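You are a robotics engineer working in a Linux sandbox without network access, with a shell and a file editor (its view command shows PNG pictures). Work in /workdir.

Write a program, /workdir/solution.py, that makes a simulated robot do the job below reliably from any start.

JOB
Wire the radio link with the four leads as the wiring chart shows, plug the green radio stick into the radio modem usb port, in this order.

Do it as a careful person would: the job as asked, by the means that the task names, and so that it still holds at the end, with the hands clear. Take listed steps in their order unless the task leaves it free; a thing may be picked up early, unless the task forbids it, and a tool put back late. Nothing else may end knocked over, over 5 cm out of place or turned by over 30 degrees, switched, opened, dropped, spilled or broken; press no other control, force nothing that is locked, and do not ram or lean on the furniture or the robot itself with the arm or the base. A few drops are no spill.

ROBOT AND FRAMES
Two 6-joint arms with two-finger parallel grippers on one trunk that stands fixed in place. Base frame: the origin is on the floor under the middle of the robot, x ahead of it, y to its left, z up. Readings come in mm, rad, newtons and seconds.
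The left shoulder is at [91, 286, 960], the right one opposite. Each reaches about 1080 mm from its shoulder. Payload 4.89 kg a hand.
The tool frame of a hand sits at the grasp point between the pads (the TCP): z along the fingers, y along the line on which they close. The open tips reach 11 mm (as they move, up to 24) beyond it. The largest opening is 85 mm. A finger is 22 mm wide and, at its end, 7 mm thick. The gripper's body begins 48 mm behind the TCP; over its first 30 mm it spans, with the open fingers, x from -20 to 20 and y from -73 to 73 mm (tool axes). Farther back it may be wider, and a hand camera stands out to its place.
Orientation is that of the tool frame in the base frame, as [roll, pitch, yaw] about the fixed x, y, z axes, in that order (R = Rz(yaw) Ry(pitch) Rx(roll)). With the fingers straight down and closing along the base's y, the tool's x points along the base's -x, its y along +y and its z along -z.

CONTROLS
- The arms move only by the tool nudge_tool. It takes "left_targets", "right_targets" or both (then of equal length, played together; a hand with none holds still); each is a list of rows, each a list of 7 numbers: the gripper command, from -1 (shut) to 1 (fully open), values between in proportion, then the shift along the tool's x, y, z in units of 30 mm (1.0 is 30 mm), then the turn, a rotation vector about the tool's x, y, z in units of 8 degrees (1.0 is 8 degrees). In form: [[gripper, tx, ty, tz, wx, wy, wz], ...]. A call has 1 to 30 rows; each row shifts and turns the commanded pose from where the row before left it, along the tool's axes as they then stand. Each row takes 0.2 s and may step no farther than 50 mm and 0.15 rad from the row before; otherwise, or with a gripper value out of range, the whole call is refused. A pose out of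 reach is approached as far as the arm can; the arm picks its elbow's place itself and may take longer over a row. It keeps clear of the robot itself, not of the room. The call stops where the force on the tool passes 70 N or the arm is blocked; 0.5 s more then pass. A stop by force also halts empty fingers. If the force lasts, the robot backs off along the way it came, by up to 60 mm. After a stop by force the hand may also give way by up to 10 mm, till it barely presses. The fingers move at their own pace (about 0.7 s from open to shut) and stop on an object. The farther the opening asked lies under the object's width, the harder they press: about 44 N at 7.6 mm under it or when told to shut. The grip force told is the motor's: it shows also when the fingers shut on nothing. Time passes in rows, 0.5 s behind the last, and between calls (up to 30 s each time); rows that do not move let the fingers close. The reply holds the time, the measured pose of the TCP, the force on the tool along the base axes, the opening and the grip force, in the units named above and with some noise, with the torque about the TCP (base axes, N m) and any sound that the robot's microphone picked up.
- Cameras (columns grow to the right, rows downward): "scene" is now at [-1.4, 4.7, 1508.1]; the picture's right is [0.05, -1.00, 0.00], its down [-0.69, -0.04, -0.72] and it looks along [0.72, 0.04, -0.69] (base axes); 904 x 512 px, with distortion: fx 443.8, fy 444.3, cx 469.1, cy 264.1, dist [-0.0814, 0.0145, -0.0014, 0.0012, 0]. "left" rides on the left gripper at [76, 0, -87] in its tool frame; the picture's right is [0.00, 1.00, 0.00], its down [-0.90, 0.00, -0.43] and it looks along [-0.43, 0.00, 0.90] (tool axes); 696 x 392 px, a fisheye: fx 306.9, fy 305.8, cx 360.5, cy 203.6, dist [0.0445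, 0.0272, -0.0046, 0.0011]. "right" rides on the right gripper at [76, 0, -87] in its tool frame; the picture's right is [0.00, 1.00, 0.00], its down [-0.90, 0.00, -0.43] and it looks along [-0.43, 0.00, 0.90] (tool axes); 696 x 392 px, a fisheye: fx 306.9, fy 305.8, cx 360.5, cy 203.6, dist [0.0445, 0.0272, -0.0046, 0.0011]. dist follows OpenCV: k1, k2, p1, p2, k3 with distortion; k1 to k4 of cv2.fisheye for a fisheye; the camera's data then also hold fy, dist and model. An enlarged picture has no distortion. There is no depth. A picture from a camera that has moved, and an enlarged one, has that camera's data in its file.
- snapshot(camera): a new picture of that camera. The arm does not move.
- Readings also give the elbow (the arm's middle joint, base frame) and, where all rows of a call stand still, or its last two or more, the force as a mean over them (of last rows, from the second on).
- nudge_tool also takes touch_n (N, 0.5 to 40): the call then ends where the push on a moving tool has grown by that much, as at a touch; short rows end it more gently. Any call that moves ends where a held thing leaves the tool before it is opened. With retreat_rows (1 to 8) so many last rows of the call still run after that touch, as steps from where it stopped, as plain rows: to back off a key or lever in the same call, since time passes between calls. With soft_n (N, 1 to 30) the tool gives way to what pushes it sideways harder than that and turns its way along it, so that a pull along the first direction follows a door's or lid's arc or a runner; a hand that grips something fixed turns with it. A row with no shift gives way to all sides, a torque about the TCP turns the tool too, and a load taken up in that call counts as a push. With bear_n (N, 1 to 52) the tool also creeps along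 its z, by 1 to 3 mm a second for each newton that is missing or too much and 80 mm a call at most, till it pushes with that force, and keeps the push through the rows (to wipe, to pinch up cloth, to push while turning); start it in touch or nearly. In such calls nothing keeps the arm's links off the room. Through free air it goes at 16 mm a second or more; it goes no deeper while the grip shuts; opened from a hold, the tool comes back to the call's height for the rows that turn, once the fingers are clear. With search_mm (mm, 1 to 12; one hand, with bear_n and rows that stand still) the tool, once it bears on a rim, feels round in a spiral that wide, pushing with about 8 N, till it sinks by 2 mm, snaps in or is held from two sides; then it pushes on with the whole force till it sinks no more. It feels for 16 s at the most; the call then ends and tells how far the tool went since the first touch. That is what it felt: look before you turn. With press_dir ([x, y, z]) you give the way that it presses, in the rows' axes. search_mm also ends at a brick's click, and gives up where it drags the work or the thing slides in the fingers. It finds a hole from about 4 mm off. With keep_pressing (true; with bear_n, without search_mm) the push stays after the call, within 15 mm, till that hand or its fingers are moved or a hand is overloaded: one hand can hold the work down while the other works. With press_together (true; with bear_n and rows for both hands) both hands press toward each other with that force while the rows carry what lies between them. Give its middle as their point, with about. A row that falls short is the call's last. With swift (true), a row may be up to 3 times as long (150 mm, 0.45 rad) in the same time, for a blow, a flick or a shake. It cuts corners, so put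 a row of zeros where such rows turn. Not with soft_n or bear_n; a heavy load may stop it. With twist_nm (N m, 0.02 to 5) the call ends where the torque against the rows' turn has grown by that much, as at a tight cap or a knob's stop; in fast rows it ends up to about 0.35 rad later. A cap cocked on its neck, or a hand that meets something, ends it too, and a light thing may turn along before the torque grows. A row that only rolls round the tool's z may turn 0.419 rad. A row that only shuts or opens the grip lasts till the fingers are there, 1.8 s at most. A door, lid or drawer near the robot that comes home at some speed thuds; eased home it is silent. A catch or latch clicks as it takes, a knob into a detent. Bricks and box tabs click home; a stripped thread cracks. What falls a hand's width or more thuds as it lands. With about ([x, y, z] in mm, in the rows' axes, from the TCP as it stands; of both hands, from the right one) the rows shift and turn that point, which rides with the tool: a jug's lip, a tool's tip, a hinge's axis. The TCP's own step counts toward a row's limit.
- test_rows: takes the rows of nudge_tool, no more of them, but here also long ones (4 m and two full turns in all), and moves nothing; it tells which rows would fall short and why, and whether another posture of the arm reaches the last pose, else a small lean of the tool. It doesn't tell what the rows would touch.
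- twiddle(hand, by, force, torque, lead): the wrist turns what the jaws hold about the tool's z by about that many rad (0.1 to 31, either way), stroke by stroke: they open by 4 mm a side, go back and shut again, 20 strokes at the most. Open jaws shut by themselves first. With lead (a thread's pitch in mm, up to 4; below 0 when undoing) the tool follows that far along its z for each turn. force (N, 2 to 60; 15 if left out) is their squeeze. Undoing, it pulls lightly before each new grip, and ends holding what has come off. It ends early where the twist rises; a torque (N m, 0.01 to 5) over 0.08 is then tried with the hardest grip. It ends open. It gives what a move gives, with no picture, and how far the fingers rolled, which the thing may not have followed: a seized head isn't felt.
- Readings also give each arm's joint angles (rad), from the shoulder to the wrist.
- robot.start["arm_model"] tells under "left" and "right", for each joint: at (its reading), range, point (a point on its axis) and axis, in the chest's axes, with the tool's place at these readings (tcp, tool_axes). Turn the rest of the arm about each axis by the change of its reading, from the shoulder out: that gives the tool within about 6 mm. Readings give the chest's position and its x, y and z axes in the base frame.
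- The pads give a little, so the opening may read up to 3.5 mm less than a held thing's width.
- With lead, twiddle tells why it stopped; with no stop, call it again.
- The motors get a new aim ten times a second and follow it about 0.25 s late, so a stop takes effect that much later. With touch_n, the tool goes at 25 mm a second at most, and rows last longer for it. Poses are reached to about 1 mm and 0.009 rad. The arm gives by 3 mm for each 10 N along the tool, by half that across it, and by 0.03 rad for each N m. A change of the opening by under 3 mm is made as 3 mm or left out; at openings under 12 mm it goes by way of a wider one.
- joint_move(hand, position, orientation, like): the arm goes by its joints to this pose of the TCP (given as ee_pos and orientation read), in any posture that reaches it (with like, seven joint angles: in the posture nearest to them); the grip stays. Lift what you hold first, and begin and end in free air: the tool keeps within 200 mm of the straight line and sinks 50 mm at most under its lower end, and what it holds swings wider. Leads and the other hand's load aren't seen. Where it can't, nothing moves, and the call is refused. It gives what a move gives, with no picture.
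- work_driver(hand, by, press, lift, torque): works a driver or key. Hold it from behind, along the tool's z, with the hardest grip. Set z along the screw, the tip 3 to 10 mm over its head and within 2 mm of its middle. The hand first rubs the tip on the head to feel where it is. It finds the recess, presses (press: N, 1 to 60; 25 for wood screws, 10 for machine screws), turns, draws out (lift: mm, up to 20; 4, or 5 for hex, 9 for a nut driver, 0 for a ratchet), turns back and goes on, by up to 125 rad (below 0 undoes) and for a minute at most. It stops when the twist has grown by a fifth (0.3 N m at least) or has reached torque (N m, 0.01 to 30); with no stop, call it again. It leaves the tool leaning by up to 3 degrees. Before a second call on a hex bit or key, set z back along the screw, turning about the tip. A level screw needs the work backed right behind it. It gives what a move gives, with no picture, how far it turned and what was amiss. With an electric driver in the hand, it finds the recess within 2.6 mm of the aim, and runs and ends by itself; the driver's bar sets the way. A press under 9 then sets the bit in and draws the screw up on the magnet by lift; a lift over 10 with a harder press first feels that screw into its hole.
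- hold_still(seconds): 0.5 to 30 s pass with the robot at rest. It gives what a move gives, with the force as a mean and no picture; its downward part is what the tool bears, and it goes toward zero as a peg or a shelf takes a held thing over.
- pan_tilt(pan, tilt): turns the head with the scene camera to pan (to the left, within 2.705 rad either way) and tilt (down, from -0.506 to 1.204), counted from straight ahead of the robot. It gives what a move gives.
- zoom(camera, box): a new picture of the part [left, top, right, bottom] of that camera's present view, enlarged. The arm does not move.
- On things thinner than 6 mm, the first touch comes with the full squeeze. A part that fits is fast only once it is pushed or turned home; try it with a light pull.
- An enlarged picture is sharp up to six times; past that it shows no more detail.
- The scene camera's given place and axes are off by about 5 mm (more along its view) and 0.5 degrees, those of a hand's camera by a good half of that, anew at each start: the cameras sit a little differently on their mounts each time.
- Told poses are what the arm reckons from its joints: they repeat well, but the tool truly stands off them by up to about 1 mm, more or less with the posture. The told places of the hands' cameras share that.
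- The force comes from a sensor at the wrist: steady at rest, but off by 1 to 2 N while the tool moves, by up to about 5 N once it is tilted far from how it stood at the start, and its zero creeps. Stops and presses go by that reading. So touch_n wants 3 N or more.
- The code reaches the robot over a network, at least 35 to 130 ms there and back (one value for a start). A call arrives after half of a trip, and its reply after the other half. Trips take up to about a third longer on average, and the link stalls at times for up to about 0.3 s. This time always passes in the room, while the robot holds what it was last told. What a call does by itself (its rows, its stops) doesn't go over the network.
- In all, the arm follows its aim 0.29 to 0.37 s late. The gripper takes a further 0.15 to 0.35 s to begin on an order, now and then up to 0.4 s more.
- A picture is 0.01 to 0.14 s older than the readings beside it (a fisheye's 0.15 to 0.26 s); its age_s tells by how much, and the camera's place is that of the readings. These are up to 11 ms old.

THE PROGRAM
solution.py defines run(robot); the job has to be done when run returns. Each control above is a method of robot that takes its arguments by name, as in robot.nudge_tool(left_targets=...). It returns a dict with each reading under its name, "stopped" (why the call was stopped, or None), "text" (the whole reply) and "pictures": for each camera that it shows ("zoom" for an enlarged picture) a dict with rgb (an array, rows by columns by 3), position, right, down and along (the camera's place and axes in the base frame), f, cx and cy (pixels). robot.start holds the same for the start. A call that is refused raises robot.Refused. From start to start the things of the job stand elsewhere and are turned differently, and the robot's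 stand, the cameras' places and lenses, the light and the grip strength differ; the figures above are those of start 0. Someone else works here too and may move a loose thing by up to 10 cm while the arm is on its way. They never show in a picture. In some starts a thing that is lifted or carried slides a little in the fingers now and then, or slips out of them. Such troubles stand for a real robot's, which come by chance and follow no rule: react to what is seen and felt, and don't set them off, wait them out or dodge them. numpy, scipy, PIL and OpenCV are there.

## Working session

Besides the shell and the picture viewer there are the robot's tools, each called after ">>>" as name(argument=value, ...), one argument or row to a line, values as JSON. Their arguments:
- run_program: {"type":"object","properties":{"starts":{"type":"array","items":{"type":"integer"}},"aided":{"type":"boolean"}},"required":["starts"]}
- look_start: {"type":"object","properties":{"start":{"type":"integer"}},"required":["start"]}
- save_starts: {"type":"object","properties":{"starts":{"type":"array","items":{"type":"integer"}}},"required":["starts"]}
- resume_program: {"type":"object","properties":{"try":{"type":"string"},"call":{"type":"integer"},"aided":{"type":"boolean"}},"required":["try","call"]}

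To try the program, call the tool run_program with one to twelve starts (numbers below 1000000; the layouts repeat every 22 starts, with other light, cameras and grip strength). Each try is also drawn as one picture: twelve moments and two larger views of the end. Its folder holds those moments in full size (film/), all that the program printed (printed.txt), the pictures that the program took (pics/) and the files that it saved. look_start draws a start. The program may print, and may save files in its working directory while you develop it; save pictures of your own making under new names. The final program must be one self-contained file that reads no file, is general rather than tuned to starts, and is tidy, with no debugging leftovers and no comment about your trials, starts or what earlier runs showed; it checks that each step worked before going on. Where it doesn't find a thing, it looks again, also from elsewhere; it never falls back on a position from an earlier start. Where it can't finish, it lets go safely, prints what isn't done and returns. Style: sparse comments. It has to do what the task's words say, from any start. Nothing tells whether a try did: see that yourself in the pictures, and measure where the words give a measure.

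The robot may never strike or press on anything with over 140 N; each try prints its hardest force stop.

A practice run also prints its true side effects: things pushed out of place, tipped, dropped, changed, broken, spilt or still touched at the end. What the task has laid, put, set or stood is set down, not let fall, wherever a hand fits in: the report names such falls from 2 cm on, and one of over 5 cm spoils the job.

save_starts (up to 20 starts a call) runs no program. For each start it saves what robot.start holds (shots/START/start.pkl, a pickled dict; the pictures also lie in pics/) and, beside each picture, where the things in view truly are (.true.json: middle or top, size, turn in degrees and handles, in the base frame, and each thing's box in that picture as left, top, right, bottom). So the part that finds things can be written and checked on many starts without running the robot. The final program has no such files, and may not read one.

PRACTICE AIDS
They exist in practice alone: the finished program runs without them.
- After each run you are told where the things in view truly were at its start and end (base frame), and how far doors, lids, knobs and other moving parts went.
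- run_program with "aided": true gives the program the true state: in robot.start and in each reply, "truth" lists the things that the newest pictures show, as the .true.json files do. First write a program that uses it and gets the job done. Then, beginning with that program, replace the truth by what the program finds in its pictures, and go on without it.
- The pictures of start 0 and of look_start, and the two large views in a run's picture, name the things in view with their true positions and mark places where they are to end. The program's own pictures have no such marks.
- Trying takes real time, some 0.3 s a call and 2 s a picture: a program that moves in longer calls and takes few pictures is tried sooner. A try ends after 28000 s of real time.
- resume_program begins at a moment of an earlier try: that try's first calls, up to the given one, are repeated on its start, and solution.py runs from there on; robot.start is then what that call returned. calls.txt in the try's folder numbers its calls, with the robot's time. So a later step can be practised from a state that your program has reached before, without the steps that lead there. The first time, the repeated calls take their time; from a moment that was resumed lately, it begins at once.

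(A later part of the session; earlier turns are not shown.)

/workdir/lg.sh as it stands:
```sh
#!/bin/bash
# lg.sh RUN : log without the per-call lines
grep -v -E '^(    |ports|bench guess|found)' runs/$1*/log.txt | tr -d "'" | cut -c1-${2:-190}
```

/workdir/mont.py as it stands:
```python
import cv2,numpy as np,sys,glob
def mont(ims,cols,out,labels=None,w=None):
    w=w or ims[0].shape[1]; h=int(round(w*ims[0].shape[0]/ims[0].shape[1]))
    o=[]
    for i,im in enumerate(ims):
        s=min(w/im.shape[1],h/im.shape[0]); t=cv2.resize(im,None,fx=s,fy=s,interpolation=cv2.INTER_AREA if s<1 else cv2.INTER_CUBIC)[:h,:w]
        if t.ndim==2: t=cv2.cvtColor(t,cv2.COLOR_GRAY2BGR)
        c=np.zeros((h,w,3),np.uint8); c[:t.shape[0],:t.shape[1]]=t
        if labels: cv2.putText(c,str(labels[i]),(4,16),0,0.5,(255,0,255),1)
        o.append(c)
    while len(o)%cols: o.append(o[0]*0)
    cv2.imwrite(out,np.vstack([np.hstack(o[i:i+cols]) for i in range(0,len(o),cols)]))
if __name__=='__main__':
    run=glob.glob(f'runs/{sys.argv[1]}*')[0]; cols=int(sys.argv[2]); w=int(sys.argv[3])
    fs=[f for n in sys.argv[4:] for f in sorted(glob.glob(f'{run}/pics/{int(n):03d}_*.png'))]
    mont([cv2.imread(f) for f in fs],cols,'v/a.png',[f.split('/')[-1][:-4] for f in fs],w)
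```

>>> run_program(
  starts=[23,24,25,28,30,32,34,35,36,38,39,41],
)

```text
start 23: the program ran to its end; ended at 1048 s after 494 calls; force stops 0; side effects: none; picture: runs/024_start23/film.png
truly, at the start (base frame, mm): blue network lead middle [815.0, 469.0, 743.0]; blue network plug middle [922.0, 419.0, 747.0], turned -141.0 degrees; blue network plug middle [842.0, 354.0, 747.0], turned -141.0 degrees; red trigger lead middle [579.0, 304.0, 745.0]; red trigger plug middle [694.0, 276.0, 747.0], turned -130.0 degrees; red trigger plug middle [628.0, 196.0, 748.0], turned -130.0 degrees; black power lead middle [611.0, 262.0, 743.0]; black power plug middle [702.0, 187.0, 747.0], turned -156.0 degrees; black power plug middle [606.0, 146.0, 747.0], turned -154.0 degrees; yellow network lead middle [362.0, 102.0, 743.0]; yellow network plug middle [477.0, 73.0, 747.0], turned -130.0 degrees; yellow network plug middle [410.0, -6.0, 747.0], turned -130.0 degrees; green radio stick middle [1040.0, 305.0, 748.0], turned -133.0 degrees
truly, at the end (base frame, mm): blue network lead middle [539.0, 147.0, 765.0]; blue network plug middle [652.0, 114.0, 780.0], turned -135.0 degrees; blue network plug middle [575.0, 37.0, 780.0], turned -135.0 degrees; red trigger lead middle [444.0, 53.0, 761.0]; red trigger plug middle [544.0, 5.0, 780.0], turned -135.0 degrees; red trigger plug middle [491.0, -47.0, 780.0], turned -135.0 degrees; black power lead middle [764.0, 373.0, 762.0]; black power plug middle [860.0, 325.0, 780.0], turned -135.0 degrees; black power plug middle [811.0, 275.0, 780.0], turned -135.0 degrees; yellow network lead middle [644.0, 254.0, 767.0]; yellow network plug middle [754.0, 216.0, 780.0], turned -135.0 degrees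; yellow network plug middle [681.0, 143.0, 780.0], turned -135.0 degrees; green radio stick middle [772.0, 257.0, 781.0], turned -135.0 degrees; radio modem usb port middle [798.0, 231.0, 780.0], turned -135.0 degrees
truly, parts that move: top tool drawer unit drawer slides from 0 (shut) to 405 (open) mm: 0 at the start, 0 to 0 on the way, 0 at the end

start 24: the program ran to its end; ended at 820 s after 413 calls; force stops 0; side effects: none; picture: runs/024_start24/film.png
truly, at the start (base frame, mm): blue network lead middle [718.0, 351.0, 743.0]; blue network plug middle [833.0, 380.0, 747.0], turned -102.0 degrees; blue network plug middle [812.0, 278.0, 747.0], turned -102.0 degrees; red trigger lead middle [678.0, 203.0, 743.0]; red trigger plug middle [794.0, 226.0, 747.0], turned -105.0 degrees; red trigger plug middle [767.0, 125.0, 747.0], turned -105.0 degrees; black power lead middle [711.0, 0.0, 743.0]; black power plug middle [822.0, 35.0, 747.0], turned -99.0 degrees; black power plug middle [807.0, -67.0, 747.0], turned -99.0 degrees; yellow network lead middle [597.0, -128.0, 742.0]; yellow network plug middle [714.0, -108.0, 747.0], turned -106.0 degrees; yellow network plug middle [685.0, -208.0, 747.0], turned -106.0 degrees; green radio stick middle [907.0, 463.0, 748.0], turned -107.0 degrees; yellow cleaning cloth middle [819.0, 708.0, 851.0], its own corners [[948.0, 849.0, 851.0], [688.0, 839.0, 851.0], [695.0, 576.0, 851.0], [954.0, 586.0, 852.0]], 100% lying open
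truly, at the end (base frame, mm): blue network lead middle [776.0, -14.0, 765.0]; blue network plug middle [881.0, 41.0, 780.0], turned -90.0 degrees; blue network plug middle [880.0, -68.0, 780.0], turned -90.0 degrees; red trigger lead middle [776.0, -149.0, 761.0]; red trigger plug middle [881.0, -112.0, 780.0], turned -90.0 degrees; red trigger plug middle [881.0, -186.0, 780.0], turned -90.0 degrees; black power lead middle [776.0, 303.0, 761.0]; black power plug middle [879.0, 338.0, 780.0], turned -90.0 degrees; black power plug middle [879.0, 268.0, 780.0], turned -90.0 degrees; yellow network lead middle [777.0, 133.0, 762.0]; yellow network plug middle [881.0, 186.0, 780.0], turned -90.0 degrees; yellow network plug middle [881.0, 81.0, 780.0], turned -90.0 degrees; green radio stick middle [865.0, 227.0, 780.0], turned -90.0 degrees; radio modem usb port middle [901.0, 227.0, 780.0], turned -90.0 degrees
truly, parts that move: top tool drawer unit drawer slides from 0 (shut) to 405 (open) mm: 0 at the start, 0 to 0 on the way, 0 at the end
Setback: the fingers did not close cleanly on the red plug
Setback: the green plug is not where it was seen

start 25: the program ran to its end; ended at 805 s after 403 calls; force stops 0; side effects: none; picture: runs/024_start25/film.png
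truly, at the start (base frame, mm): blue network lead middle [670.0, 279.0, 743.0]; blue network plug middle [788.0, 263.0, 747.0], turned -124.0 degrees; blue network plug middle [730.0, 177.0, 747.0], turned -124.0 degrees; red trigger lead middle [713.0, 134.0, 748.0]; red trigger plug middle [814.0, 189.0, 747.0], turned -85.0 degrees; red trigger plug middle [823.0, 86.0, 747.0], turned -85.0 degrees; black power lead middle [719.0, 46.0, 743.0]; black power plug middle [834.0, 25.0, 747.0], turned -126.0 degrees; black power plug middle [772.0, -59.0, 747.0], turned -126.0 degrees; yellow network lead middle [611.0, -198.0, 743.0]; yellow network plug middle [694.0, -113.0, 747.0], turned -71.0 degrees; yellow network plug middle [729.0, -211.0, 747.0], turned -71.0 degrees; green radio stick middle [876.0, 489.0, 748.0], turned -75.0 degrees
truly, at the end (base frame, mm): blue network lead middle [777.0, -13.0, 761.0]; blue network plug middle [881.0, 41.0, 780.0], turned -90.0 degrees; blue network plug middle [881.0, -68.0, 780.0], turned -90.0 degrees; red trigger lead middle [778.0, -144.0, 764.0]; red trigger plug middle [881.0, -112.0, 780.0], turned -90.0 degrees; red trigger plug middle [881.0, -186.0, 780.0], turned -90.0 degrees; black power lead middle [776.0, 304.0, 761.0]; black power plug middle [879.0, 338.0, 780.0], turned -90.0 degrees; black power plug middle [879.0, 268.0, 780.0], turned -90.0 degrees; yellow network lead middle [777.0, 134.0, 761.0]; yellow network plug middle [881.0, 186.0, 780.0], turned -90.0 degrees; yellow network plug middle [881.0, 81.0, 780.0], turned -90.0 degrees; green radio stick middle [864.0, 226.0, 781.0], turned -90.0 degrees; radio modem usb port middle [901.0, 227.0, 780.0], turned -90.0 degrees
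truly, parts that move: top tool drawer unit drawer slides from 0 (shut) to 405 (open) mm: 0 at the start, 0 to 0 on the way, 0 at the end

start 28: the program ran to its end; ended at 919 s after 449 calls; force stops 0; side effects: none; picture: runs/024_start28/film.png
truly, at the start (base frame, mm): blue network lead middle [600.0, 242.0, 742.0]; blue network plug middle [703.0, 300.0, 747.0], turned -87.0 degrees; blue network plug middle [710.0, 196.0, 748.0], turned -87.0 degrees; red trigger lead middle [691.0, 168.0, 743.0]; red trigger plug middle [772.0, 255.0, 747.0], turned -69.0 degrees; red trigger plug middle [809.0, 158.0, 747.0], turned -69.0 degrees; black power lead middle [686.0, 37.0, 743.0]; black power plug middle [800.0, 62.0, 747.0], turned -104.0 degrees; black power plug middle [775.0, -39.0, 747.0], turned -104.0 degrees; yellow network lead middle [658.0, -221.0, 743.0]; yellow network plug middle [754.0, -151.0, 747.0], turned -79.0 degrees; yellow network plug middle [773.0, -253.0, 747.0], turned -79.0 degrees; green radio stick middle [877.0, 490.0, 748.0], turned -81.0 degrees; yellow cleaning cloth middle [819.0, 708.0, 851.0], its own corners [[948.0, 849.0, 851.0], [688.0, 839.0, 851.0], [695.0, 576.0, 851.0], [954.0, 586.0, 852.0]], 100% lying open
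truly, at the end (base frame, mm): blue network lead middle [775.0, -14.0, 765.0]; blue network plug middle [881.0, 41.0, 780.0], turned -90.0 degrees; blue network plug middle [880.0, -68.0, 780.0], turned -90.0 degrees; red trigger lead middle [776.0, -149.0, 761.0]; red trigger plug middle [881.0, -112.0, 780.0], turned -90.0 degrees; red trigger plug middle [881.0, -186.0, 780.0], turned -90.0 degrees; black power lead middle [776.0, 303.0, 761.0]; black power plug middle [879.0, 338.0, 780.0], turned -90.0 degrees; black power plug middle [879.0, 268.0, 780.0], turned -90.0 degrees; yellow network lead middle [776.0, 133.0, 761.0]; yellow network plug middle [881.0, 185.0, 780.0], turned -90.0 degrees; yellow network plug middle [881.0, 81.0, 780.0], turned -90.0 degrees; green radio stick middle [865.0, 226.0, 780.0], turned -90.0 degrees; radio modem usb port middle [901.0, 227.0, 780.0], turned -90.0 degrees
truly, parts that move: top tool drawer unit drawer slides from 0 (shut) to 405 (open) mm: 0 at the start, 0 to 0 on the way, 0 at the end
Setback: the fingers did not close cleanly on the blue cord
Setback: the fingers did not close cleanly on the blue cord

start 30: the program ran to its end; ended at 790 s after 401 calls; force stops 0; side effects: none; picture: runs/024_start30/film.png
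truly, at the start (base frame, mm): blue network lead middle [696.0, 268.0, 743.0]; blue network plug middle [816.0, 272.0, 747.0], turned -113.0 degrees; blue network plug middle [767.0, 172.0, 747.0], turned -116.0 degrees; red trigger lead middle [709.0, 165.0, 745.0]; red trigger plug middle [816.0, 217.0, 747.0], turned -90.0 degrees; red trigger plug middle [816.0, 113.0, 747.0], turned -90.0 degrees; black power lead middle [727.0, -50.0, 743.0]; black power plug middle [793.0, 46.0, 747.0], turned -60.0 degrees; black power plug middle [844.0, -44.0, 747.0], turned -60.0 degrees; yellow network lead middle [673.0, -122.0, 745.0]; yellow network plug middle [791.0, -114.0, 747.0], turned -113.0 degrees; yellow network plug middle [751.0, -211.0, 747.0], turned -112.0 degrees; green radio stick middle [859.0, 481.0, 748.0], turned -117.0 degrees
truly, at the end (base frame, mm): blue network lead middle [777.0, -13.0, 761.0]; blue network plug middle [881.0, 41.0, 780.0], turned -90.0 degrees; blue network plug middle [880.0, -68.0, 780.0], turned -90.0 degrees; red trigger lead middle [776.0, -149.0, 761.0]; red trigger plug middle [881.0, -112.0, 780.0], turned -90.0 degrees; red trigger plug middle [881.0, -186.0, 780.0], turned -90.0 degrees; black power lead middle [777.0, 303.0, 761.0]; black power plug middle [879.0, 338.0, 780.0], turned -90.0 degrees; black power plug middle [879.0, 268.0, 780.0], turned -90.0 degrees; yellow network lead middle [777.0, 134.0, 761.0]; yellow network plug middle [881.0, 185.0, 780.0], turned -90.0 degrees; yellow network plug middle [881.0, 81.0, 780.0], turned -90.0 degrees; green radio stick middle [865.0, 226.0, 780.0], turned -90.0 degrees; radio modem usb port middle [901.0, 227.0, 780.0], turned -90.0 degrees
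truly, parts that move: top tool drawer unit drawer slides from 0 (shut) to 405 (open) mm: 0 at the start, 0 to 0 on the way, 0 at the end

start 32: the program ran to its end; ended at 545 s after 312 calls; force stops 0; side effects: none; picture: runs/024_start32/film.png
truly, at the start (base frame, mm): blue network lead middle [611.0, 254.0, 743.0]; blue network plug middle [729.0, 266.0, 747.0], turned -111.0 degrees; blue network plug middle [692.0, 168.0, 747.0], turned -111.0 degrees; red trigger lead middle [706.0, 140.0, 743.0]; red trigger plug middle [815.0, 187.0, 747.0], turned -93.0 degrees; red trigger plug middle [810.0, 83.0, 747.0], turned -93.0 degrees; black power lead middle [679.0, 12.0, 743.0]; black power plug middle [795.0, 28.0, 747.0], turned -108.0 degrees; black power plug middle [762.0, -70.0, 747.0], turned -108.0 degrees; yellow network lead middle [737.0, -252.0, 743.0]; yellow network plug middle [817.0, -165.0, 747.0], turned -69.0 degrees; yellow network plug middle [855.0, -262.0, 747.0], turned -69.0 degrees
truly, at the end (base frame, mm): blue network lead middle [611.0, 254.0, 743.0]; blue network plug middle [729.0, 266.0, 747.0], turned -111.0 degrees; blue network plug middle [692.0, 168.0, 747.0], turned -111.0 degrees; red trigger lead middle [706.0, 140.0, 743.0]; red trigger plug middle [815.0, 187.0, 747.0], turned -93.0 degrees; red trigger plug middle [810.0, 83.0, 747.0], turned -93.0 degrees; black power lead middle [679.0, 12.0, 743.0]; black power plug middle [795.0, 28.0, 747.0], turned -108.0 degrees; black power plug middle [762.0, -70.0, 747.0], turned -108.0 degrees; yellow network lead middle [677.0, 461.0, 749.0]; yellow network plug middle [805.0, 444.0, 747.0], turned -65.0 degrees; radio modem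 usb port middle [901.0, 227.0, 780.0], turned -90.0 degrees
truly, parts that move: top tool drawer unit drawer slides from 0 (shut) to 405 (open) mm: 0 at the start, 0 to 0 on the way, 0 at the end; second tool drawer unit drawer slides from 0 (shut) to 405 (open) mm: 0 at the start, 0 to 0 on the way, 0 at the end
Setback: a yellow plug is nowhere to be seen
Setback: a yellow plug is nowhere to be seen
Setback: a yellow plug is nowhere to be seen
Setback: a yellow plug is nowhere to be seen
Setback: a yellow plug is nowhere to be seen
Setback: a yellow plug is nowhere to be seen
Setback: a yellow plug is nowhere to be seen
Setback: a yellow plug is nowhere to be seen
Setback: a yellow plug is nowhere to be seen
Setback: a yellow plug is nowhere to be seen
Setback: a yellow plug is nowhere to be seen
Setback: a yellow plug is nowhere to be seen
Setback: a yellow plug is nowhere to be seen
Setback: a yellow plug is nowhere to be seen
Setback: a yellow plug is nowhere to be seen
Not done: black plug into 24V
Not done: black plug into DC
Not done: yellow plug into LAN
Not done: yellow plug into 2
Not done: blue plug into 3
Not done: blue plug into NET
Not done: red plug into TRIG
Not done: red plug into IN
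Not done: green plug into USB

start 34: the program ran to its end; ended at 825 s after 414 calls; force stops 0; side effects: none; picture: runs/024_start34/film.png
truly, at the start (base frame, mm): blue network lead middle [729.0, 256.0, 743.0]; blue network plug middle [847.0, 267.0, 747.0], turned -111.0 degrees; blue network plug middle [810.0, 170.0, 747.0], turned -111.0 degrees; red trigger lead middle [677.0, 155.0, 744.0]; red trigger plug middle [781.0, 212.0, 748.0], turned -85.0 degrees; red trigger plug middle [785.0, 108.0, 747.0], turned -87.0 degrees; black power lead middle [674.0, 18.0, 743.0]; black power plug middle [785.0, 54.0, 747.0], turned -98.0 degrees; black power plug middle [770.0, -49.0, 747.0], turned -98.0 degrees; yellow network lead middle [664.0, -162.0, 743.0]; yellow network plug middle [765.0, -99.0, 747.0], turned -84.0 degrees; yellow network plug middle [776.0, -202.0, 747.0], turned -84.0 degrees; green radio stick middle [863.0, 489.0, 748.0], turned -96.0 degrees; yellow cleaning cloth middle [819.0, 708.0, 851.0], its own corners [[948.0, 849.0, 851.0], [688.0, 839.0, 851.0], [695.0, 576.0, 851.0], [954.0, 586.0, 852.0]], 100% lying open
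truly, at the end (base frame, mm): blue network lead middle [777.0, -13.0, 761.0]; blue network plug middle [880.0, 41.0, 780.0], turned -90.0 degrees; blue network plug middle [880.0, -68.0, 780.0], turned -90.0 degrees; red trigger lead middle [776.0, -149.0, 761.0]; red trigger plug middle [881.0, -112.0, 780.0], turned -90.0 degrees; red trigger plug middle [881.0, -186.0, 780.0], turned -90.0 degrees; black power lead middle [776.0, 304.0, 762.0]; black power plug middle [879.0, 338.0, 780.0], turned -90.0 degrees; black power plug middle [879.0, 268.0, 780.0], turned -90.0 degrees; yellow network lead middle [777.0, 133.0, 761.0]; yellow network plug middle [881.0, 185.0, 780.0], turned -90.0 degrees; yellow network plug middle [880.0, 81.0, 780.0], turned -90.0 degrees; green radio stick middle [864.0, 226.0, 781.0], turned -90.0 degrees; radio modem usb port middle [901.0, 227.0, 780.0], turned -90.0 degrees
truly, parts that move: top tool drawer unit drawer slides from 0 (shut) to 405 (open) mm: 0 at the start, 0 to 0 on the way, 0 at the end
Setback: the black plug was caught or lost on its way

start 35: the program ran to its end; ended at 3663 s after 1541 calls; force stops 0; side effects: rl yellow lead a on the floor; rl yellow lead b on the floor; picture: runs/024_start35/film.png
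truly, at the start (base frame, mm): blue network lead middle [611.0, 277.0, 743.0]; blue network plug middle [711.0, 340.0, 747.0], turned -84.0 degrees; blue network plug middle [722.0, 236.0, 747.0], turned -84.0 degrees; red trigger lead middle [709.0, 293.0, 752.0]; red trigger plug middle [806.0, 359.0, 747.0], turned -83.0 degrees; red trigger plug middle [819.0, 256.0, 747.0], turned -83.0 degrees; black power lead middle [641.0, 61.0, 743.0]; black power plug middle [744.0, 117.0, 747.0], turned -88.0 degrees; black power plug middle [748.0, 13.0, 747.0], turned -88.0 degrees; yellow network lead middle [720.0, -119.0, 743.0]; yellow network plug middle [815.0, -47.0, 747.0], turned -79.0 degrees; yellow network plug middle [835.0, -149.0, 747.0], turned -79.0 degrees; green radio stick middle [1027.0, 497.0, 748.0], turned -102.0 degrees
truly, at the end (base frame, mm): blue network lead middle [611.0, 277.0, 743.0]; blue network plug middle [711.0, 340.0, 747.0], turned -84.0 degrees; blue network plug middle [722.0, 236.0, 747.0], turned -84.0 degrees; red trigger lead middle [640.0, -144.0, 747.0]; red trigger plug middle [768.0, -105.0, 747.0], turned -105.0 degrees; red trigger plug middle [699.0, -263.0, 750.0], turned -121.0 degrees; black power lead middle [641.0, 61.0, 743.0]; black power plug middle [744.0, 117.0, 747.0], turned -88.0 degrees; black power plug middle [748.0, 13.0, 747.0], turned -88.0 degrees; yellow network lead middle [490.0, 372.0, 14.0]; yellow network plug middle [357.0, 456.0, 7.0], turned -102.0 degrees; yellow network plug middle [464.0, 227.0, 12.0], turned -47.0 degrees; green radio stick middle [1027.0, 497.0, 748.0], turned -102.0 degrees; radio modem usb port middle [901.0, 277.0, 780.0], turned -90.0 degrees
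truly, parts that move: top tool drawer unit drawer slides from 0 (shut) to 405 (open) mm: 0 at the start, 0 to 0 on the way, 0 at the end
Setback: a yellow plug is nowhere to be seen
Setback: a yellow plug is nowhere to be seen
Setback: a yellow plug is nowhere to be seen
Setback: a yellow plug is nowhere to be seen
Setback: a yellow plug is nowhere to be seen
Setback: a yellow plug is nowhere to be seen
Setback: a yellow plug is nowhere to be seen
Setback: a yellow plug is nowhere to be seen
Setback: a yellow plug is nowhere to be seen
Setback: a yellow plug is nowhere to be seen
Setback: a yellow plug is nowhere to be seen
Setback: a yellow plug is nowhere to be seen
Setback: a yellow plug is nowhere to be seen
Setback: a yellow plug is nowhere to be seen
Setback: a yellow plug is nowhere to be seen
Not done: black plug into 24V
Not done: black plug into DC
Not done: yellow plug into LAN
Not done: yellow plug into 2
Not done: blue plug into 3
Not done: blue plug into NET
Not done: red plug into TRIG
Not done: red plug into IN
Not done: green plug into USB

start 36: the program ran to its end; ended at 773 s after 399 calls; force stops 0; side effects: none; picture: runs/024_start36/film.png
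truly, at the start (base frame, mm): blue network lead middle [599.0, 315.0, 742.0]; blue network plug middle [713.0, 348.0, 747.0], turned -100.0 degrees; blue network plug middle [695.0, 246.0, 747.0], turned -100.0 degrees; red trigger lead middle [727.0, 128.0, 743.0]; red trigger plug middle [821.0, 200.0, 747.0], turned -78.0 degrees; red trigger plug middle [843.0, 99.0, 747.0], turned -78.0 degrees; black power lead middle [685.0, -63.0, 744.0]; black power plug middle [744.0, 45.0, 747.0], turned -52.0 degrees; black power plug middle [794.0, -45.0, 748.0], turned -49.0 degrees; yellow network lead middle [728.0, -145.0, 745.0]; yellow network plug middle [836.0, -94.0, 747.0], turned -88.0 degrees; yellow network plug middle [834.0, -197.0, 747.0], turned -92.0 degrees; green radio stick middle [868.0, 427.0, 748.0], turned -105.0 degrees
truly, at the end (base frame, mm): blue network lead middle [777.0, -13.0, 760.0]; blue network plug middle [880.0, 41.0, 780.0], turned -90.0 degrees; blue network plug middle [881.0, -68.0, 780.0], turned -90.0 degrees; red trigger lead middle [776.0, -149.0, 761.0]; red trigger plug middle [881.0, -112.0, 780.0], turned -90.0 degrees; red trigger plug middle [881.0, -186.0, 780.0], turned -90.0 degrees; black power lead middle [776.0, 304.0, 761.0]; black power plug middle [879.0, 338.0, 780.0], turned -90.0 degrees; black power plug middle [879.0, 268.0, 780.0], turned -90.0 degrees; yellow network lead middle [776.0, 134.0, 762.0]; yellow network plug middle [881.0, 185.0, 780.0], turned -90.0 degrees; yellow network plug middle [881.0, 81.0, 780.0], turned -90.0 degrees; green radio stick middle [865.0, 226.0, 780.0], turned -90.0 degrees; radio modem usb port middle [901.0, 227.0, 780.0], turned -90.0 degrees
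truly, parts that move: top tool drawer unit drawer slides from 0 (shut) to 405 (open) mm: 0 at the start, 0 to 0 on the way, 0 at the end

start 38: the program ran to its end; ended at 967 s after 467 calls; force stops 0; side effects: none; picture: runs/024_start38/film.png
truly, at the start (base frame, mm): blue network lead middle [709.0, 378.0, 743.0]; blue network plug middle [822.0, 415.0, 747.0], turned -98.0 degrees; blue network plug middle [807.0, 312.0, 747.0], turned -98.0 degrees; red trigger lead middle [733.0, 78.0, 743.0]; red trigger plug middle [783.0, 186.0, 747.0], turned -50.0 degrees; red trigger plug middle [849.0, 106.0, 747.0], turned -50.0 degrees; black power lead middle [699.0, -44.0, 743.0]; black power plug middle [779.0, 32.0, 747.0], turned -66.0 degrees; black power plug middle [821.0, -63.0, 747.0], turned -66.0 degrees; yellow network lead middle [638.0, -162.0, 743.0]; yellow network plug middle [733.0, -92.0, 747.0], turned -80.0 degrees; yellow network plug middle [752.0, -194.0, 747.0], turned -80.0 degrees; green radio stick middle [913.0, 448.0, 748.0], turned -94.0 degrees; yellow cleaning cloth middle [819.0, 708.0, 851.0], its own corners [[948.0, 849.0, 851.0], [688.0, 839.0, 851.0], [695.0, 576.0, 851.0], [954.0, 586.0, 852.0]], 100% lying open
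truly, at the end (base frame, mm): blue network lead middle [777.0, -14.0, 763.0]; blue network plug middle [881.0, 41.0, 780.0], turned -90.0 degrees; blue network plug middle [881.0, -69.0, 780.0], turned -90.0 degrees; red trigger lead middle [776.0, -150.0, 761.0]; red trigger plug middle [881.0, -112.0, 780.0], turned -90.0 degrees; red trigger plug middle [881.0, -186.0, 780.0], turned -90.0 degrees; black power lead middle [778.0, 319.0, 761.0]; black power plug middle [879.0, 338.0, 780.0], turned -90.0 degrees; black power plug middle [879.0, 268.0, 780.0], turned -90.0 degrees; yellow network lead middle [777.0, 134.0, 761.0]; yellow network plug middle [881.0, 186.0, 780.0], turned -90.0 degrees; yellow network plug middle [881.0, 81.0, 780.0], turned -90.0 degrees; green radio stick middle [865.0, 226.0, 780.0], turned -90.0 degrees; radio modem usb port middle [901.0, 227.0, 780.0], turned -90.0 degrees
truly, parts that move: top tool drawer unit drawer slides from 0 (shut) to 405 (open) mm: 0 at the start, 0 to 0 on the way, 0 at the end

start 39: the program ran to its end; ended at 808 s after 404 calls; force stops 0; side effects: rl yellow lead a on the floor; rl yellow lead b on the floor; picture: runs/024_start39/film.png
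truly, at the start (base frame, mm): blue network lead middle [656.0, 412.0, 743.0]; blue network plug middle [766.0, 456.0, 747.0], turned -94.0 degrees; blue network plug middle [758.0, 353.0, 747.0], turned -94.0 degrees; red trigger lead middle [698.0, 283.0, 743.0]; red trigger plug middle [815.0, 299.0, 747.0], turned -108.0 degrees; red trigger plug middle [783.0, 200.0, 747.0], turned -108.0 degrees; black power lead middle [656.0, 30.0, 744.0]; black power plug middle [755.0, 93.0, 747.0], turned -84.0 degrees; black power plug middle [765.0, -11.0, 748.0], turned -83.0 degrees; yellow network lead middle [752.0, 24.0, 743.0]; yellow network plug middle [865.0, 60.0, 747.0], turned -99.0 degrees; yellow network plug middle [849.0, -43.0, 747.0], turned -99.0 degrees; green radio stick middle [889.0, 508.0, 748.0], turned -78.0 degrees
truly, at the end (base frame, mm): blue network lead middle [674.0, 52.0, 744.0]; blue network plug middle [773.0, 109.0, 747.0], turned -95.0 degrees; blue network plug middle [785.0, 11.0, 747.0], turned -78.0 degrees; red trigger lead middle [678.0, -119.0, 743.0]; red trigger plug middle [782.0, -66.0, 747.0], turned -96.0 degrees; red trigger plug middle [785.0, -169.0, 747.0], turned -82.0 degrees; black power lead middle [680.0, 360.0, 743.0]; black power plug middle [801.0, 379.0, 747.0], turned -111.0 degrees; black power plug middle [755.0, 277.0, 747.0], turned -94.0 degrees; yellow network lead middle [584.0, 409.0, 12.0]; yellow network plug middle [495.0, 424.0, 7.0], turned 47.0 degrees; yellow network plug middle [490.0, 454.0, 7.0], turned 91.0 degrees; green radio stick middle [889.0, 508.0, 748.0], turned -78.0 degrees; radio modem usb port middle [901.0, 277.0, 780.0], turned -90.0 degrees
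truly, parts that move: top tool drawer unit drawer slides from 0 (shut) to 405 (open) mm: 0 at the start, 0 to 0 on the way, 0 at the end
Setback: a yellow plug is nowhere to be seen
Setback: a yellow plug is nowhere to be seen
Setback: a yellow plug is nowhere to be seen
Setback: a yellow plug is nowhere to be seen
Setback: a yellow plug is nowhere to be seen
Setback: a yellow plug is nowhere to be seen
Setback: a yellow plug is nowhere to be seen
Setback: a yellow plug is nowhere to be seen
Setback: a yellow plug is nowhere to be seen
Setback: a yellow plug is nowhere to be seen
Setback: a yellow plug is nowhere to be seen
Setback: a yellow plug is nowhere to be seen
Setback: a yellow plug is nowhere to be seen
Setback: a yellow plug is nowhere to be seen
Setback: a yellow plug is nowhere to be seen
Not done: black plug into 24V
Not done: black plug into DC
Not done: yellow plug into LAN
Not done: yellow plug into 2
Not done: blue plug into 3
Not done: blue plug into NET
Not done: red plug into TRIG
Not done: red plug into IN
Not done: green plug into USB

start 41: the program ran to its end; ended at 815 s after 395 calls; force stops 0; side effects: none; picture: runs/024_start41/film.png
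truly, at the start (base frame, mm): blue network lead middle [664.0, 333.0, 743.0]; blue network plug middle [775.0, 374.0, 747.0], turned -96.0 degrees; blue network plug middle [764.0, 270.0, 747.0], turned -96.0 degrees; red trigger lead middle [747.0, 142.0, 743.0]; red trigger plug middle [848.0, 204.0, 747.0], turned -84.0 degrees; red trigger plug middle [858.0, 101.0, 747.0], turned -84.0 degrees; black power lead middle [661.0, -35.0, 743.0]; black power plug middle [722.0, 65.0, 747.0], turned -58.0 degrees; black power plug middle [778.0, -23.0, 747.0], turned -58.0 degrees; yellow network lead middle [706.0, -161.0, 743.0]; yellow network plug middle [825.0, -162.0, 747.0], turned -117.0 degrees; yellow network plug middle [778.0, -255.0, 747.0], turned -116.0 degrees; green radio stick middle [905.0, 478.0, 748.0], turned -77.0 degrees; yellow cleaning cloth middle [819.0, 708.0, 851.0], its own corners [[948.0, 849.0, 851.0], [688.0, 839.0, 851.0], [695.0, 576.0, 851.0], [954.0, 586.0, 852.0]], 100% lying open
truly, at the end (base frame, mm): blue network lead middle [776.0, -13.0, 762.0]; blue network plug middle [880.0, 41.0, 780.0], turned -90.0 degrees; blue network plug middle [880.0, -68.0, 780.0], turned -90.0 degrees; red trigger lead middle [776.0, -149.0, 761.0]; red trigger plug middle [881.0, -112.0, 780.0], turned -90.0 degrees; red trigger plug middle [881.0, -186.0, 780.0], turned -90.0 degrees; black power lead middle [776.0, 303.0, 762.0]; black power plug middle [879.0, 338.0, 780.0], turned -90.0 degrees; black power plug middle [879.0, 268.0, 780.0], turned -90.0 degrees; yellow network lead middle [776.0, 134.0, 762.0]; yellow network plug middle [881.0, 185.0, 780.0], turned -90.0 degrees; yellow network plug middle [880.0, 81.0,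 780.0], turned -90.0 degrees; green radio stick middle [864.0, 226.0, 781.0], turned -90.0 degrees; radio modem usb port middle [901.0, 227.0, 780.0], turned -90.0 degrees
truly, parts that move: top tool drawer unit drawer slides from 0 (shut) to 405 (open) mm: 0 at the start, 0 to 0 on the way, 0 at the end
```

```bash
cd /workdir; for s in 32 35 39; do echo == $s; ./lg.sh 024_start$s 200 | head -30; done; cat ov.py
```

```text
== 32
bench [895.1 -0.7 740.5] -0.07 [-1.1 -0.9 -1.2 3.5 5.8 2.7] [-1.0 -2.5 6.7 -2.7 -5.8 0.1] [3.5 -0.7 6.4 1.3 4.5 -1.4]
overview 1
touch blue red 5.41 0.00
covers [(blue, red)] ready [] {black: [-81.0, 69.0], yellow: [-309.0, -152.0], blue: [156.0, 313.0], red: [75.0, 197.0]}
moves [(yellow, 460), (blue, -150), (black, 310), (blue, 0), (red, -160), (yellow, 150)] {black: 4, yellow: 4, blue: 4, red: 4}
test left every row is in reach
transfer yellow 460 left [-216.3 -244.5 2.4] 205.00 0
cord yellow 0.47 0.97 0.50 -0.00
tips -0.70
pinched 3.90 34.40
overview 2
overview 3
overview 4
overview 5
overview 6
TROUBLE a yellow plug is nowhere to be seen
fit yellow 0.00 None None
check yellow LAN False
fit yellow 0.00 None None
check yellow 2 False
overview 7
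overview 8
overview 9
overview 10
overview 11
TROUBLE a yellow plug is nowhere to be seen
fit yellow 0.00 None None
check yellow LAN False
fit yellow 0.00 None None
check yellow 2 False
== 35
bench [894.8 9.9 740.6] -0.41 [22.8 1.0 -2.3 3.8 20.5 3.5] [-2.4 -0.6 1.3 -5.3 1.8 4.8] [0.5 -1.0 -7.3 -4.6 3.6 -2.8]
overview 1
touch blue red 0.00 18.05
covers [(red, blue)] ready [] {black: [-46.0, 75.0], yellow: [-223.0, -88.0], blue: [175.0, 301.0], red: [189.0, 320.0]}
moves [(yellow, 460), (red, -160), (blue, 140), (black, 310), (blue, 0), (yellow, 150)] {black: 4, yellow: 4, blue: 4, red: 2}
test left every row is in reach
transfer yellow 460 left [-237.6 -178.8 2.4] 175.00 0
cord yellow 0.29 0.69 -21.00 0.40
cord yellow 0.64 0.97 0.50 0.20
tips -0.71
pinched 3.90 42.70
overview 2
touch yellow red 0.00 1.50
touch blue red 0.00 18.06
covers [(red, yellow), (red, blue)] ready [] {black: [-46.0, 75.0], yellow: [308.0, 495.0], blue: [175.0, 301.0], red: [189.0, 320.0]}
moves [(red, -160), (yellow, 460), (blue, 140), (black, 310), (blue, 0), (yellow, 150)] {black: 4, yellow: 2, blue: 4, red: 2}
test left every row is in reach
transfer red -160 left [-236.0 246.2 2.4] 185.00 0
cord red 0.74 0.96 -1.00 0.40
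tips -0.81
pinched 2.90 42.40
overview 3
covers [] ready [] {black: [-46.0, 75.0], yellow: [308.0, 495.0], blue: [175.0, 301.0], red: [-331.0, -123.0]}
moves [(yellow, 460), (blue, 140), (black, 310), (blue, 0), (red, -160), (yellow, 150)] {black: 4, yellow: 2, blue: 4, red: 4}
test left every row is in reach
transfer yellow 460 left [-283.1 454.9 2.4] 180.00 0
cord yellow 0.40 0.94 3.50 0.10
tips -0.61
pinched 2.90 42.40
overview 4
== 39
bench [894.8 49.6 738.9] -0.03 [2.1 1.0 -1.0 -2.7 -2.7 -5.3] [-2.9 0.7 1.7 2.7 1.1 1.8] [-0.9 -2.7 5.3 -4.5 4.6 -3.4]
overview 1
touch black yellow 2.70 0.00
covers [(black, yellow)] ready [] {black: [-75.0, 50.0], yellow: [-103.0, 27.0], blue: [292.0, 417.0], red: [136.0, 291.0]}
moves [(red, -170), (blue, 460), (black, 310), (yellow, 150), (blue, 0)] {black: 4, yellow: 4, blue: 2, red: 4}
test left every row is in reach
transfer red -170 left [-255.0 251.9 2.4] 170.00 0
cord red 0.58 0.93 1.50 0.10
tips 1.03
pinched 3.60 42.40
overview 2
touch black yellow 2.83 0.00
covers [(black, yellow)] ready [red] {black: [-75.0, 50.0], yellow: [-103.0, 27.0], blue: [292.0, 417.0], red: [-231.0, -106.0]}
moves [(blue, 460), (black, 310), (yellow, 150), (blue, 0)] {black: 4, yellow: 4, blue: 2, red: 4}
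test left every row is in reach
transfer blue 460 left [-299.7 366.3 2.4] 175.00 0
cord blue -0.30 0.95 0.00 -0.00
tips 1.23
pinched 3.60 42.70
overview 3
touch black yellow 2.68 0.00
covers [(black, yellow)] ready [red] {black: [-75.0, 50.0], yellow: [-103.0, 27.0], blue: [407.0, 523.0], red: [-231.0, -106.0]}
moves [(black, 310), (yellow, 150), (blue, 0)] {black: 4, yellow: 4, blue: 2, red: 4}
test left every row is in reach
transfer black 310 left [-292.6 -49.0 2.4] 200.00 0
cord black 0.61 0.90 7.00 -0.00
tips 1.03
pinched 3.60 42.70
overview 4
covers [] ready [black, red] {black: [215.0, 365.0], yellow: [-103.0, 27.0], blue: [407.0, 523.0], red: [-231.0, -106.0]}
import sys,glob,cv2
from mont import mont
run=glob.glob(f'runs/{sys.argv[1]}*')[0]
fs=sorted(glob.glob(run+"/over*.jpg"))
if len(sys.argv)>2: fs=[f for f in fs if int(f[-6:-4]) in map(int,sys.argv[2:])]
import os; fs=[f.replace("over","seen") if os.path.exists(f.replace("over","seen")) and os.environ.get("S") else f for f in fs]
n=len(fs); cols=2 if n<=4 else 3 if n<=12 else 4
mont([cv2.imread(f) for f in fs],cols,'v/a.png',[f[-6:-4] for f in fs],{2:800,3:600,4:470}[cols])
```

```bash
cd /workdir && python3 - <<'E'
import cv2,glob
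from mont import mont
fs=[f"runs/024_start32/over01.jpg","runs/024_start32/over02.jpg","runs/024_start35/over01.jpg","runs/024_start35/over02.jpg","runs/024_start35/over03.jpg","runs/024_start35/over04.jpg"]+[f"runs/024_start39/over{i:02d}.jpg" for i in (4,5,6,7,8,9)]
mont([cv2.imread(f) for f in fs],3,'v/a.png',[f[14:16]+"/"+f[-6:-4] for f in fs],600)
E
./lg.sh 024_start39 200 | sed -n 30,70p; grep -E "^(ports|bench)" runs/024_start35/log.txt | tr '\n' ';'
```

```text
covers [] ready [black, red] {black: [215.0, 365.0], yellow: [-103.0, 27.0], blue: [407.0, 523.0], red: [-231.0, -106.0]}
moves [(yellow, 150), (blue, 0)] {black: 2, yellow: 4, blue: 2, red: 4}
test left every row is in reach
transfer yellow 150 left [-205.0 -13.9 2.4] 175.00 0
cord yellow 0.57 0.95 1.00 -0.00
tips 1.23
pinched 3.60 42.60
overview 5
covers [] ready [red] {black: [216.0, 365.0], yellow: [97.0, 204.0], blue: [407.0, 523.0], red: [-231.0, -106.0]}
moves [(blue, 0), (black, 310), (yellow, 150)] {black: 2, yellow: 4, blue: 2, red: 4}
test left every row is in reach
transfer blue 0 left [-270.4 462.4 2.4] 175.00 0
cord blue 0.73 0.95 1.50 -0.00
tips 1.03
pinched 3.60 42.90
overview 6
covers [] ready [blue, red] {black: [216.0, 365.0], yellow: [97.0, 204.0], blue: [-55.0, 69.0], red: [-231.0, -106.0]}
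moves [(yellow, 150), (black, 310)] {black: 2, yellow: 4, blue: 4, red: 4}
test left every row is in reach
transfer yellow 150 left [-280.0 147.8 2.4] 175.00 0
cord yellow 0.66 0.95 3.00 0.10
tips 1.03
pinched 3.60 42.60
overview 7
covers [] ready [blue, red] {black: [219.0, 365.0], yellow: [87.0, 215.0], blue: [-55.0, 69.0], red: [-231.0, -106.0]}
moves [(yellow, 150), (black, 310)] {black: 2, yellow: 4, blue: 4, red: 4}
test left every row is in reach
transfer yellow 150 left [-282.4 150.3 2.4] 185.00 0
cord yellow 0.27 0.95 -12.50 -0.10
cord yellow 0.34 0.99 1.00 -0.00
tips 0.93
pinched 2.70 43.10
overview 8
overview 9
overview 10
overview 11
overview 12
TROUBLE a yellow plug is nowhere to be seen
fit yellow 0.00 None None
check yellow LAN False
fit yellow 0.00 None None
bench guess [887.4 49.1 736.6] 0.58 11;ports scene 11;ports scene 8;ports scene 11;ports scene 5;ports left 2;ports left 3;ports left 4;ports left 4;ports left 5;ports right 2;ports right 3;ports right 3;ports right 5;ports right 6;bench [894.8 9.9 740.6] -0.41 [22.8 1.0 -2.3 3.8 20.5 3.5] [-2.4 -0.6 1.3 -5.3 1.8 4.8] [0.5 -1.0 -7.3 -4.6 3.6 -2.8];
```

View /workdir/v/a.png

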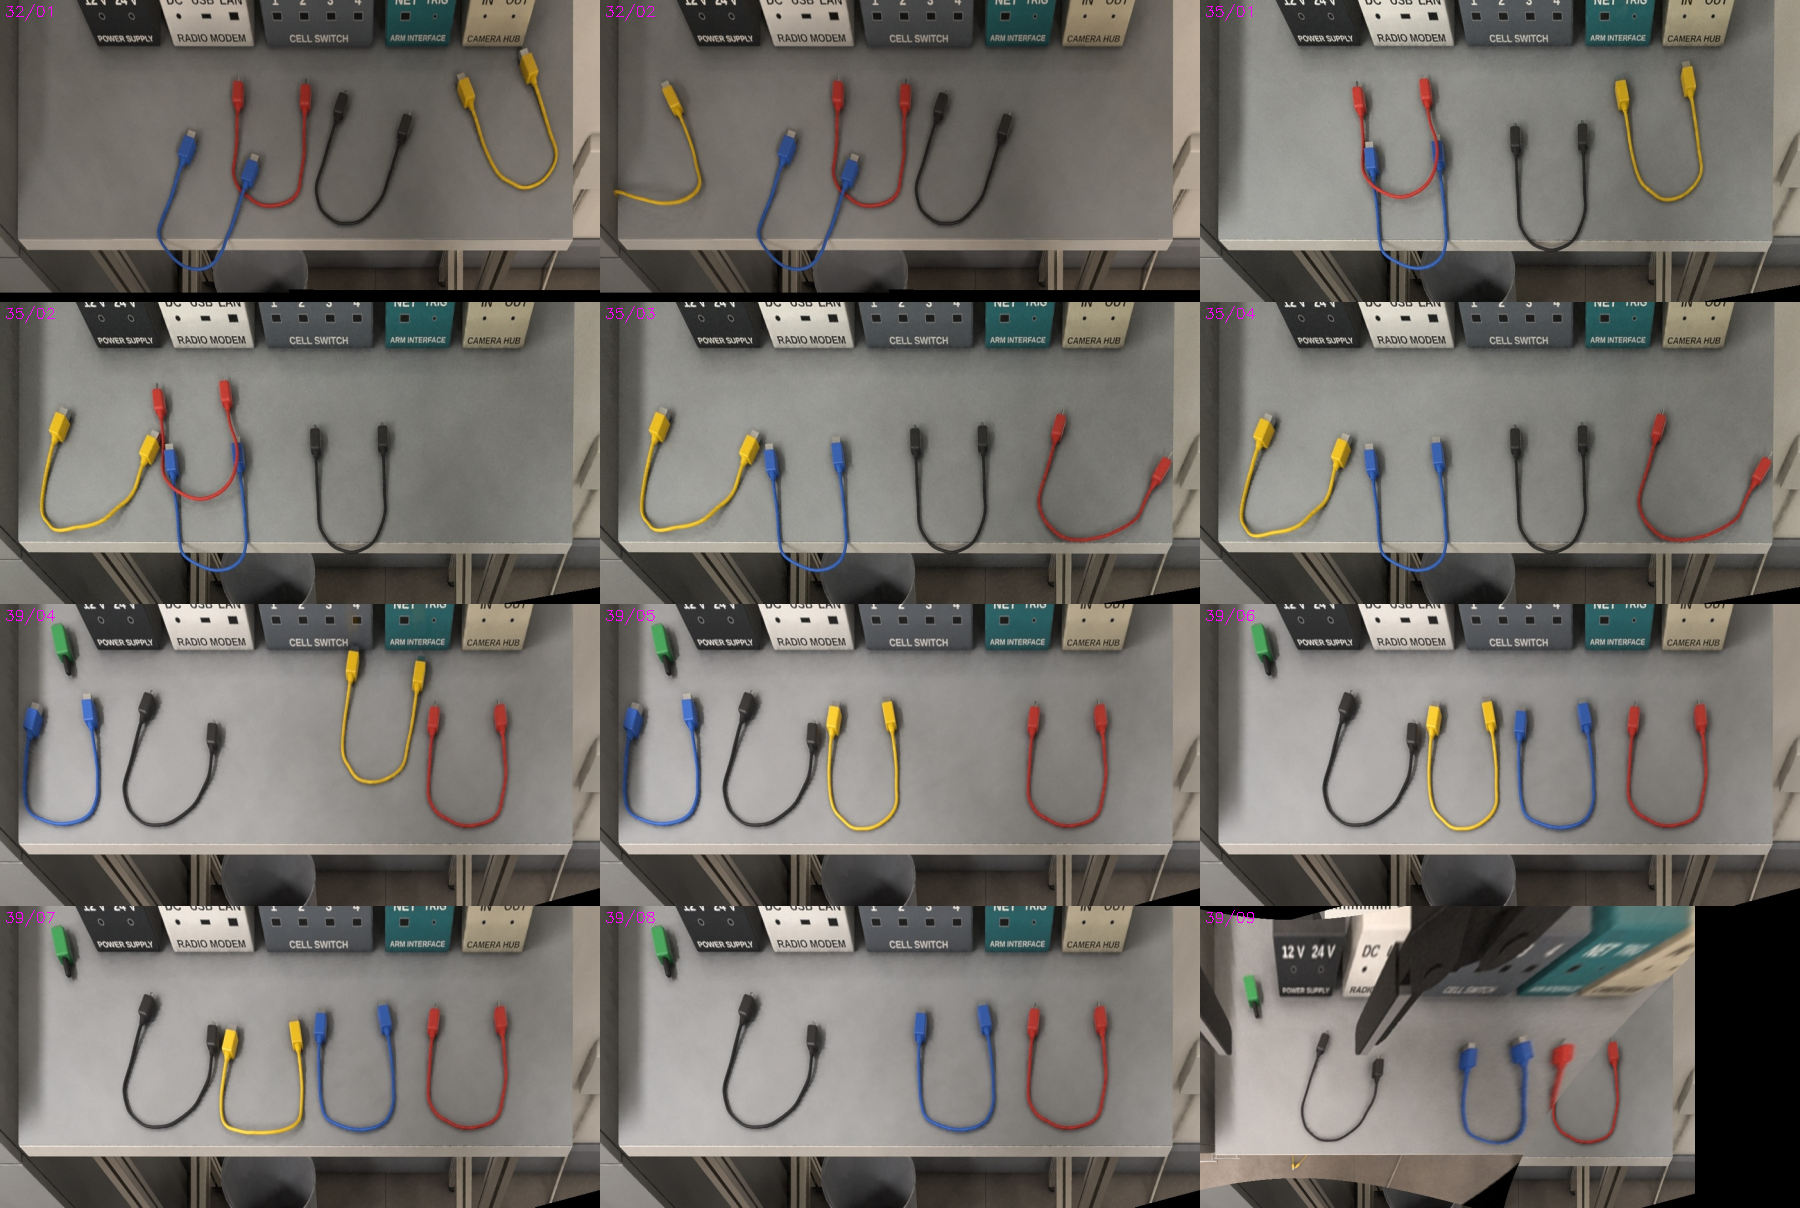

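```bash
cd /workdir && awk '/^overview 7/,/^overview 8/' runs/024_start39/log.txt | cut -c1-200; grep -n "" runs/024_start39/calls.txt | awk '$2>=280 && $2<=330' | head -40 | tr '\n' ';'; echo; ./lg.sh 024_start35 100 | grep -c "transfer yellow 460"; ./lg.sh 024_start35 100 | grep -n -m1 TROUBLE
```

```text
overview 7
found black [-96.0 325.0 -30.0] [-140.0 227.0 0.0]
found yellow [-137.0 97.0 10.0] [-150.0 200.0 -10.0]
found blue [-112.0 -40.0 10.0] [-124.0 59.0 -10.0]
found red [-112.0 -219.0 10.0] [-116.0 -116.0 -10.0]
covers [] ready ['blue', 'red'] {'black': [219.0, 365.0], 'yellow': [87.0, 215.0], 'blue': [-55.0, 69.0], 'red': [-231.0, -106.0]}
moves [('yellow', 150), ('black', 310)] {'black': 2, 'yellow': 4, 'blue': 4, 'red': 4}
test left every row is in reach
transfer yellow 150 left [-282.4 150.3 2.4] 185.00 0
    left 18 t 326.50 [612.3 198.8 808.3] F [-0.4 0.3 0.4] gap 19.60 
cord yellow 0.27 0.95 -12.50 -0.10
    left 3 t 328.00 [599.0 199.1 808.1] F [0.4 -0.5 0.5] gap 19.60 
cord yellow 0.34 0.99 1.00 -0.00
    left 2 t 329.20 [600.5 199.4 775.5] F [0.0 0.0 0.1] gap 19.60 
    left 4 t 330.90 [600.4 199.7 764.0] F [-0.7 0.1 1.2] gap 19.60 stopped in row 4 (left hand): the force on the tool changed by as much as was asked; the commanded pose now li
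tips 0.93
    left 1 t 332.40 [600.4 199.7 764.0] F [-0.2 0.5 0.6] gap 2.70 
pinched 2.70 43.10
    left 20 t 345.90 [751.2 197.5 1011.1] F [-0.5 -0.1 0.4] gap 2.70 
    left 2 t 347.00 [792.0 198.7 1011.0] F [-1.0 -0.4 -0.3] gap 2.70 
    left 28 t 353.30 [613.3 199.7 765.2] F [-1.3 -0.2 0.4] gap 2.70 
    left 1 t 354.60 [613.4 199.8 765.6] F [-0.1 -0.2 1.3] gap 13.60 
    left 4 t 356.10 [593.5 199.8 806.3] F [-1.5 -0.4 0.3] gap 13.60 
    left 19 t 360.70 [448.4 488.3 1130.6] F [-0.6 -0.7 0.6] gap 13.60  heard: thud
overview 8
overview 70
    left 7 t 736.90 [676.1 69.8 912.5] F [-0.7 0.3 0.6] gap 85.20 
overview 71
    left 7 t 740.70 [677.0 -119.9 911.4] F [-0.4 0.3 -0.1] gap 85.20 
overview 72
TROUBLE a yellow plug is nowhere to be seen
    left 13 t 745.80 [872.6 236.6 843.6] F [-0.8 0.0 0.3] gap 28.40 
fit yellow 0.00 None None
check yellow LAN False
    left 5 t 747.90 [872.8 132.1 843.0] F [-0.3 0.2 0.4] gap 28.40 
fit yellow 0.00 None None
check yellow 2 False
    left 18 t 752.50 [447.8 487.2 1132.0] F [0.0 -0.6 0.3] gap 28.40 
overview 73
found black [-96.0 325.0 -30.0] [-142.0 224.0 -10.0]
    left 11 t 759.50 [676.6 430.0 914.0] F [-0.7 -0.1 0.4] gap 85.20 
overview 74
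    left 7 t 763.10 [676.0 250.2 912.7] F [-0.6 0.0 0.4] gap 85.20 
overview 75
    left 7 t 766.80 [676.7 69.9 912.0] F [-0.1 0.6 0.6] gap 85.20 
overview 76
    left 7 t 770.50 [677.0 -119.5 911.6] F [-0.1 0.0 0.5] gap 85.20 
overview 77
TROUBLE a yellow plug is nowhere to be seen
    left 13 t 775.50 [872.6 237.3 843.1] F [-0.2 -0.3 0.5] gap 27.50 
fit yellow 0.00 None None
check yellow LAN False
    left 5 t 777.60 [872.7 132.4 842.9] F [-0.7 0.4 -0.4] gap 27.50 
fit yellow 0.00 None None
check yellow 2 False
    left 18 t 782.30 [448.8 488.3 1132.1] F [-0.3 0.0 0.2] gap 27.50 
overview 78
found black [-96.0 325.0 -30.0] [-142.0 224.0 -10.0]
    left 11 t 789.10 [677.2 430.6 914.1] F [-0.5 0.2 0.2] gap 85.20 
overview 79
    left 7 t 792.80 [676.3 250.1 913.4] F [-0.4 0.0 -0.1] gap 85.20 
overview 80
108:108 284.4 s nudge_tool;109:109 284.5 s zoom;110:110 285.6 s nudge_tool;111:111 287.2 s nudge_tool;112:112 288.5 s nudge_tool;113:113 302.4 s nudge_tool;114:114 303.3 s nudge_tool;115:115 309.7 s nudge_tool;116:116 311.1 s nudge_tool;117:117 312.6 s nudge_tool;118:118 317.1 s nudge_tool;119:119 317.2 s zoom;120:120 317.3 s zoom;121:121 317.4 s zoom;122:122 322.1 s test_rows;123:123 326.5 s nudge_tool;124:124 326.6 s zoom;125:125 328.0 s nudge_tool;126:126 328.1 s zoom;127:127 329.2 s nudge_tool;
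70
646:TROUBLE a yellow plug is nowhere to be seen
```

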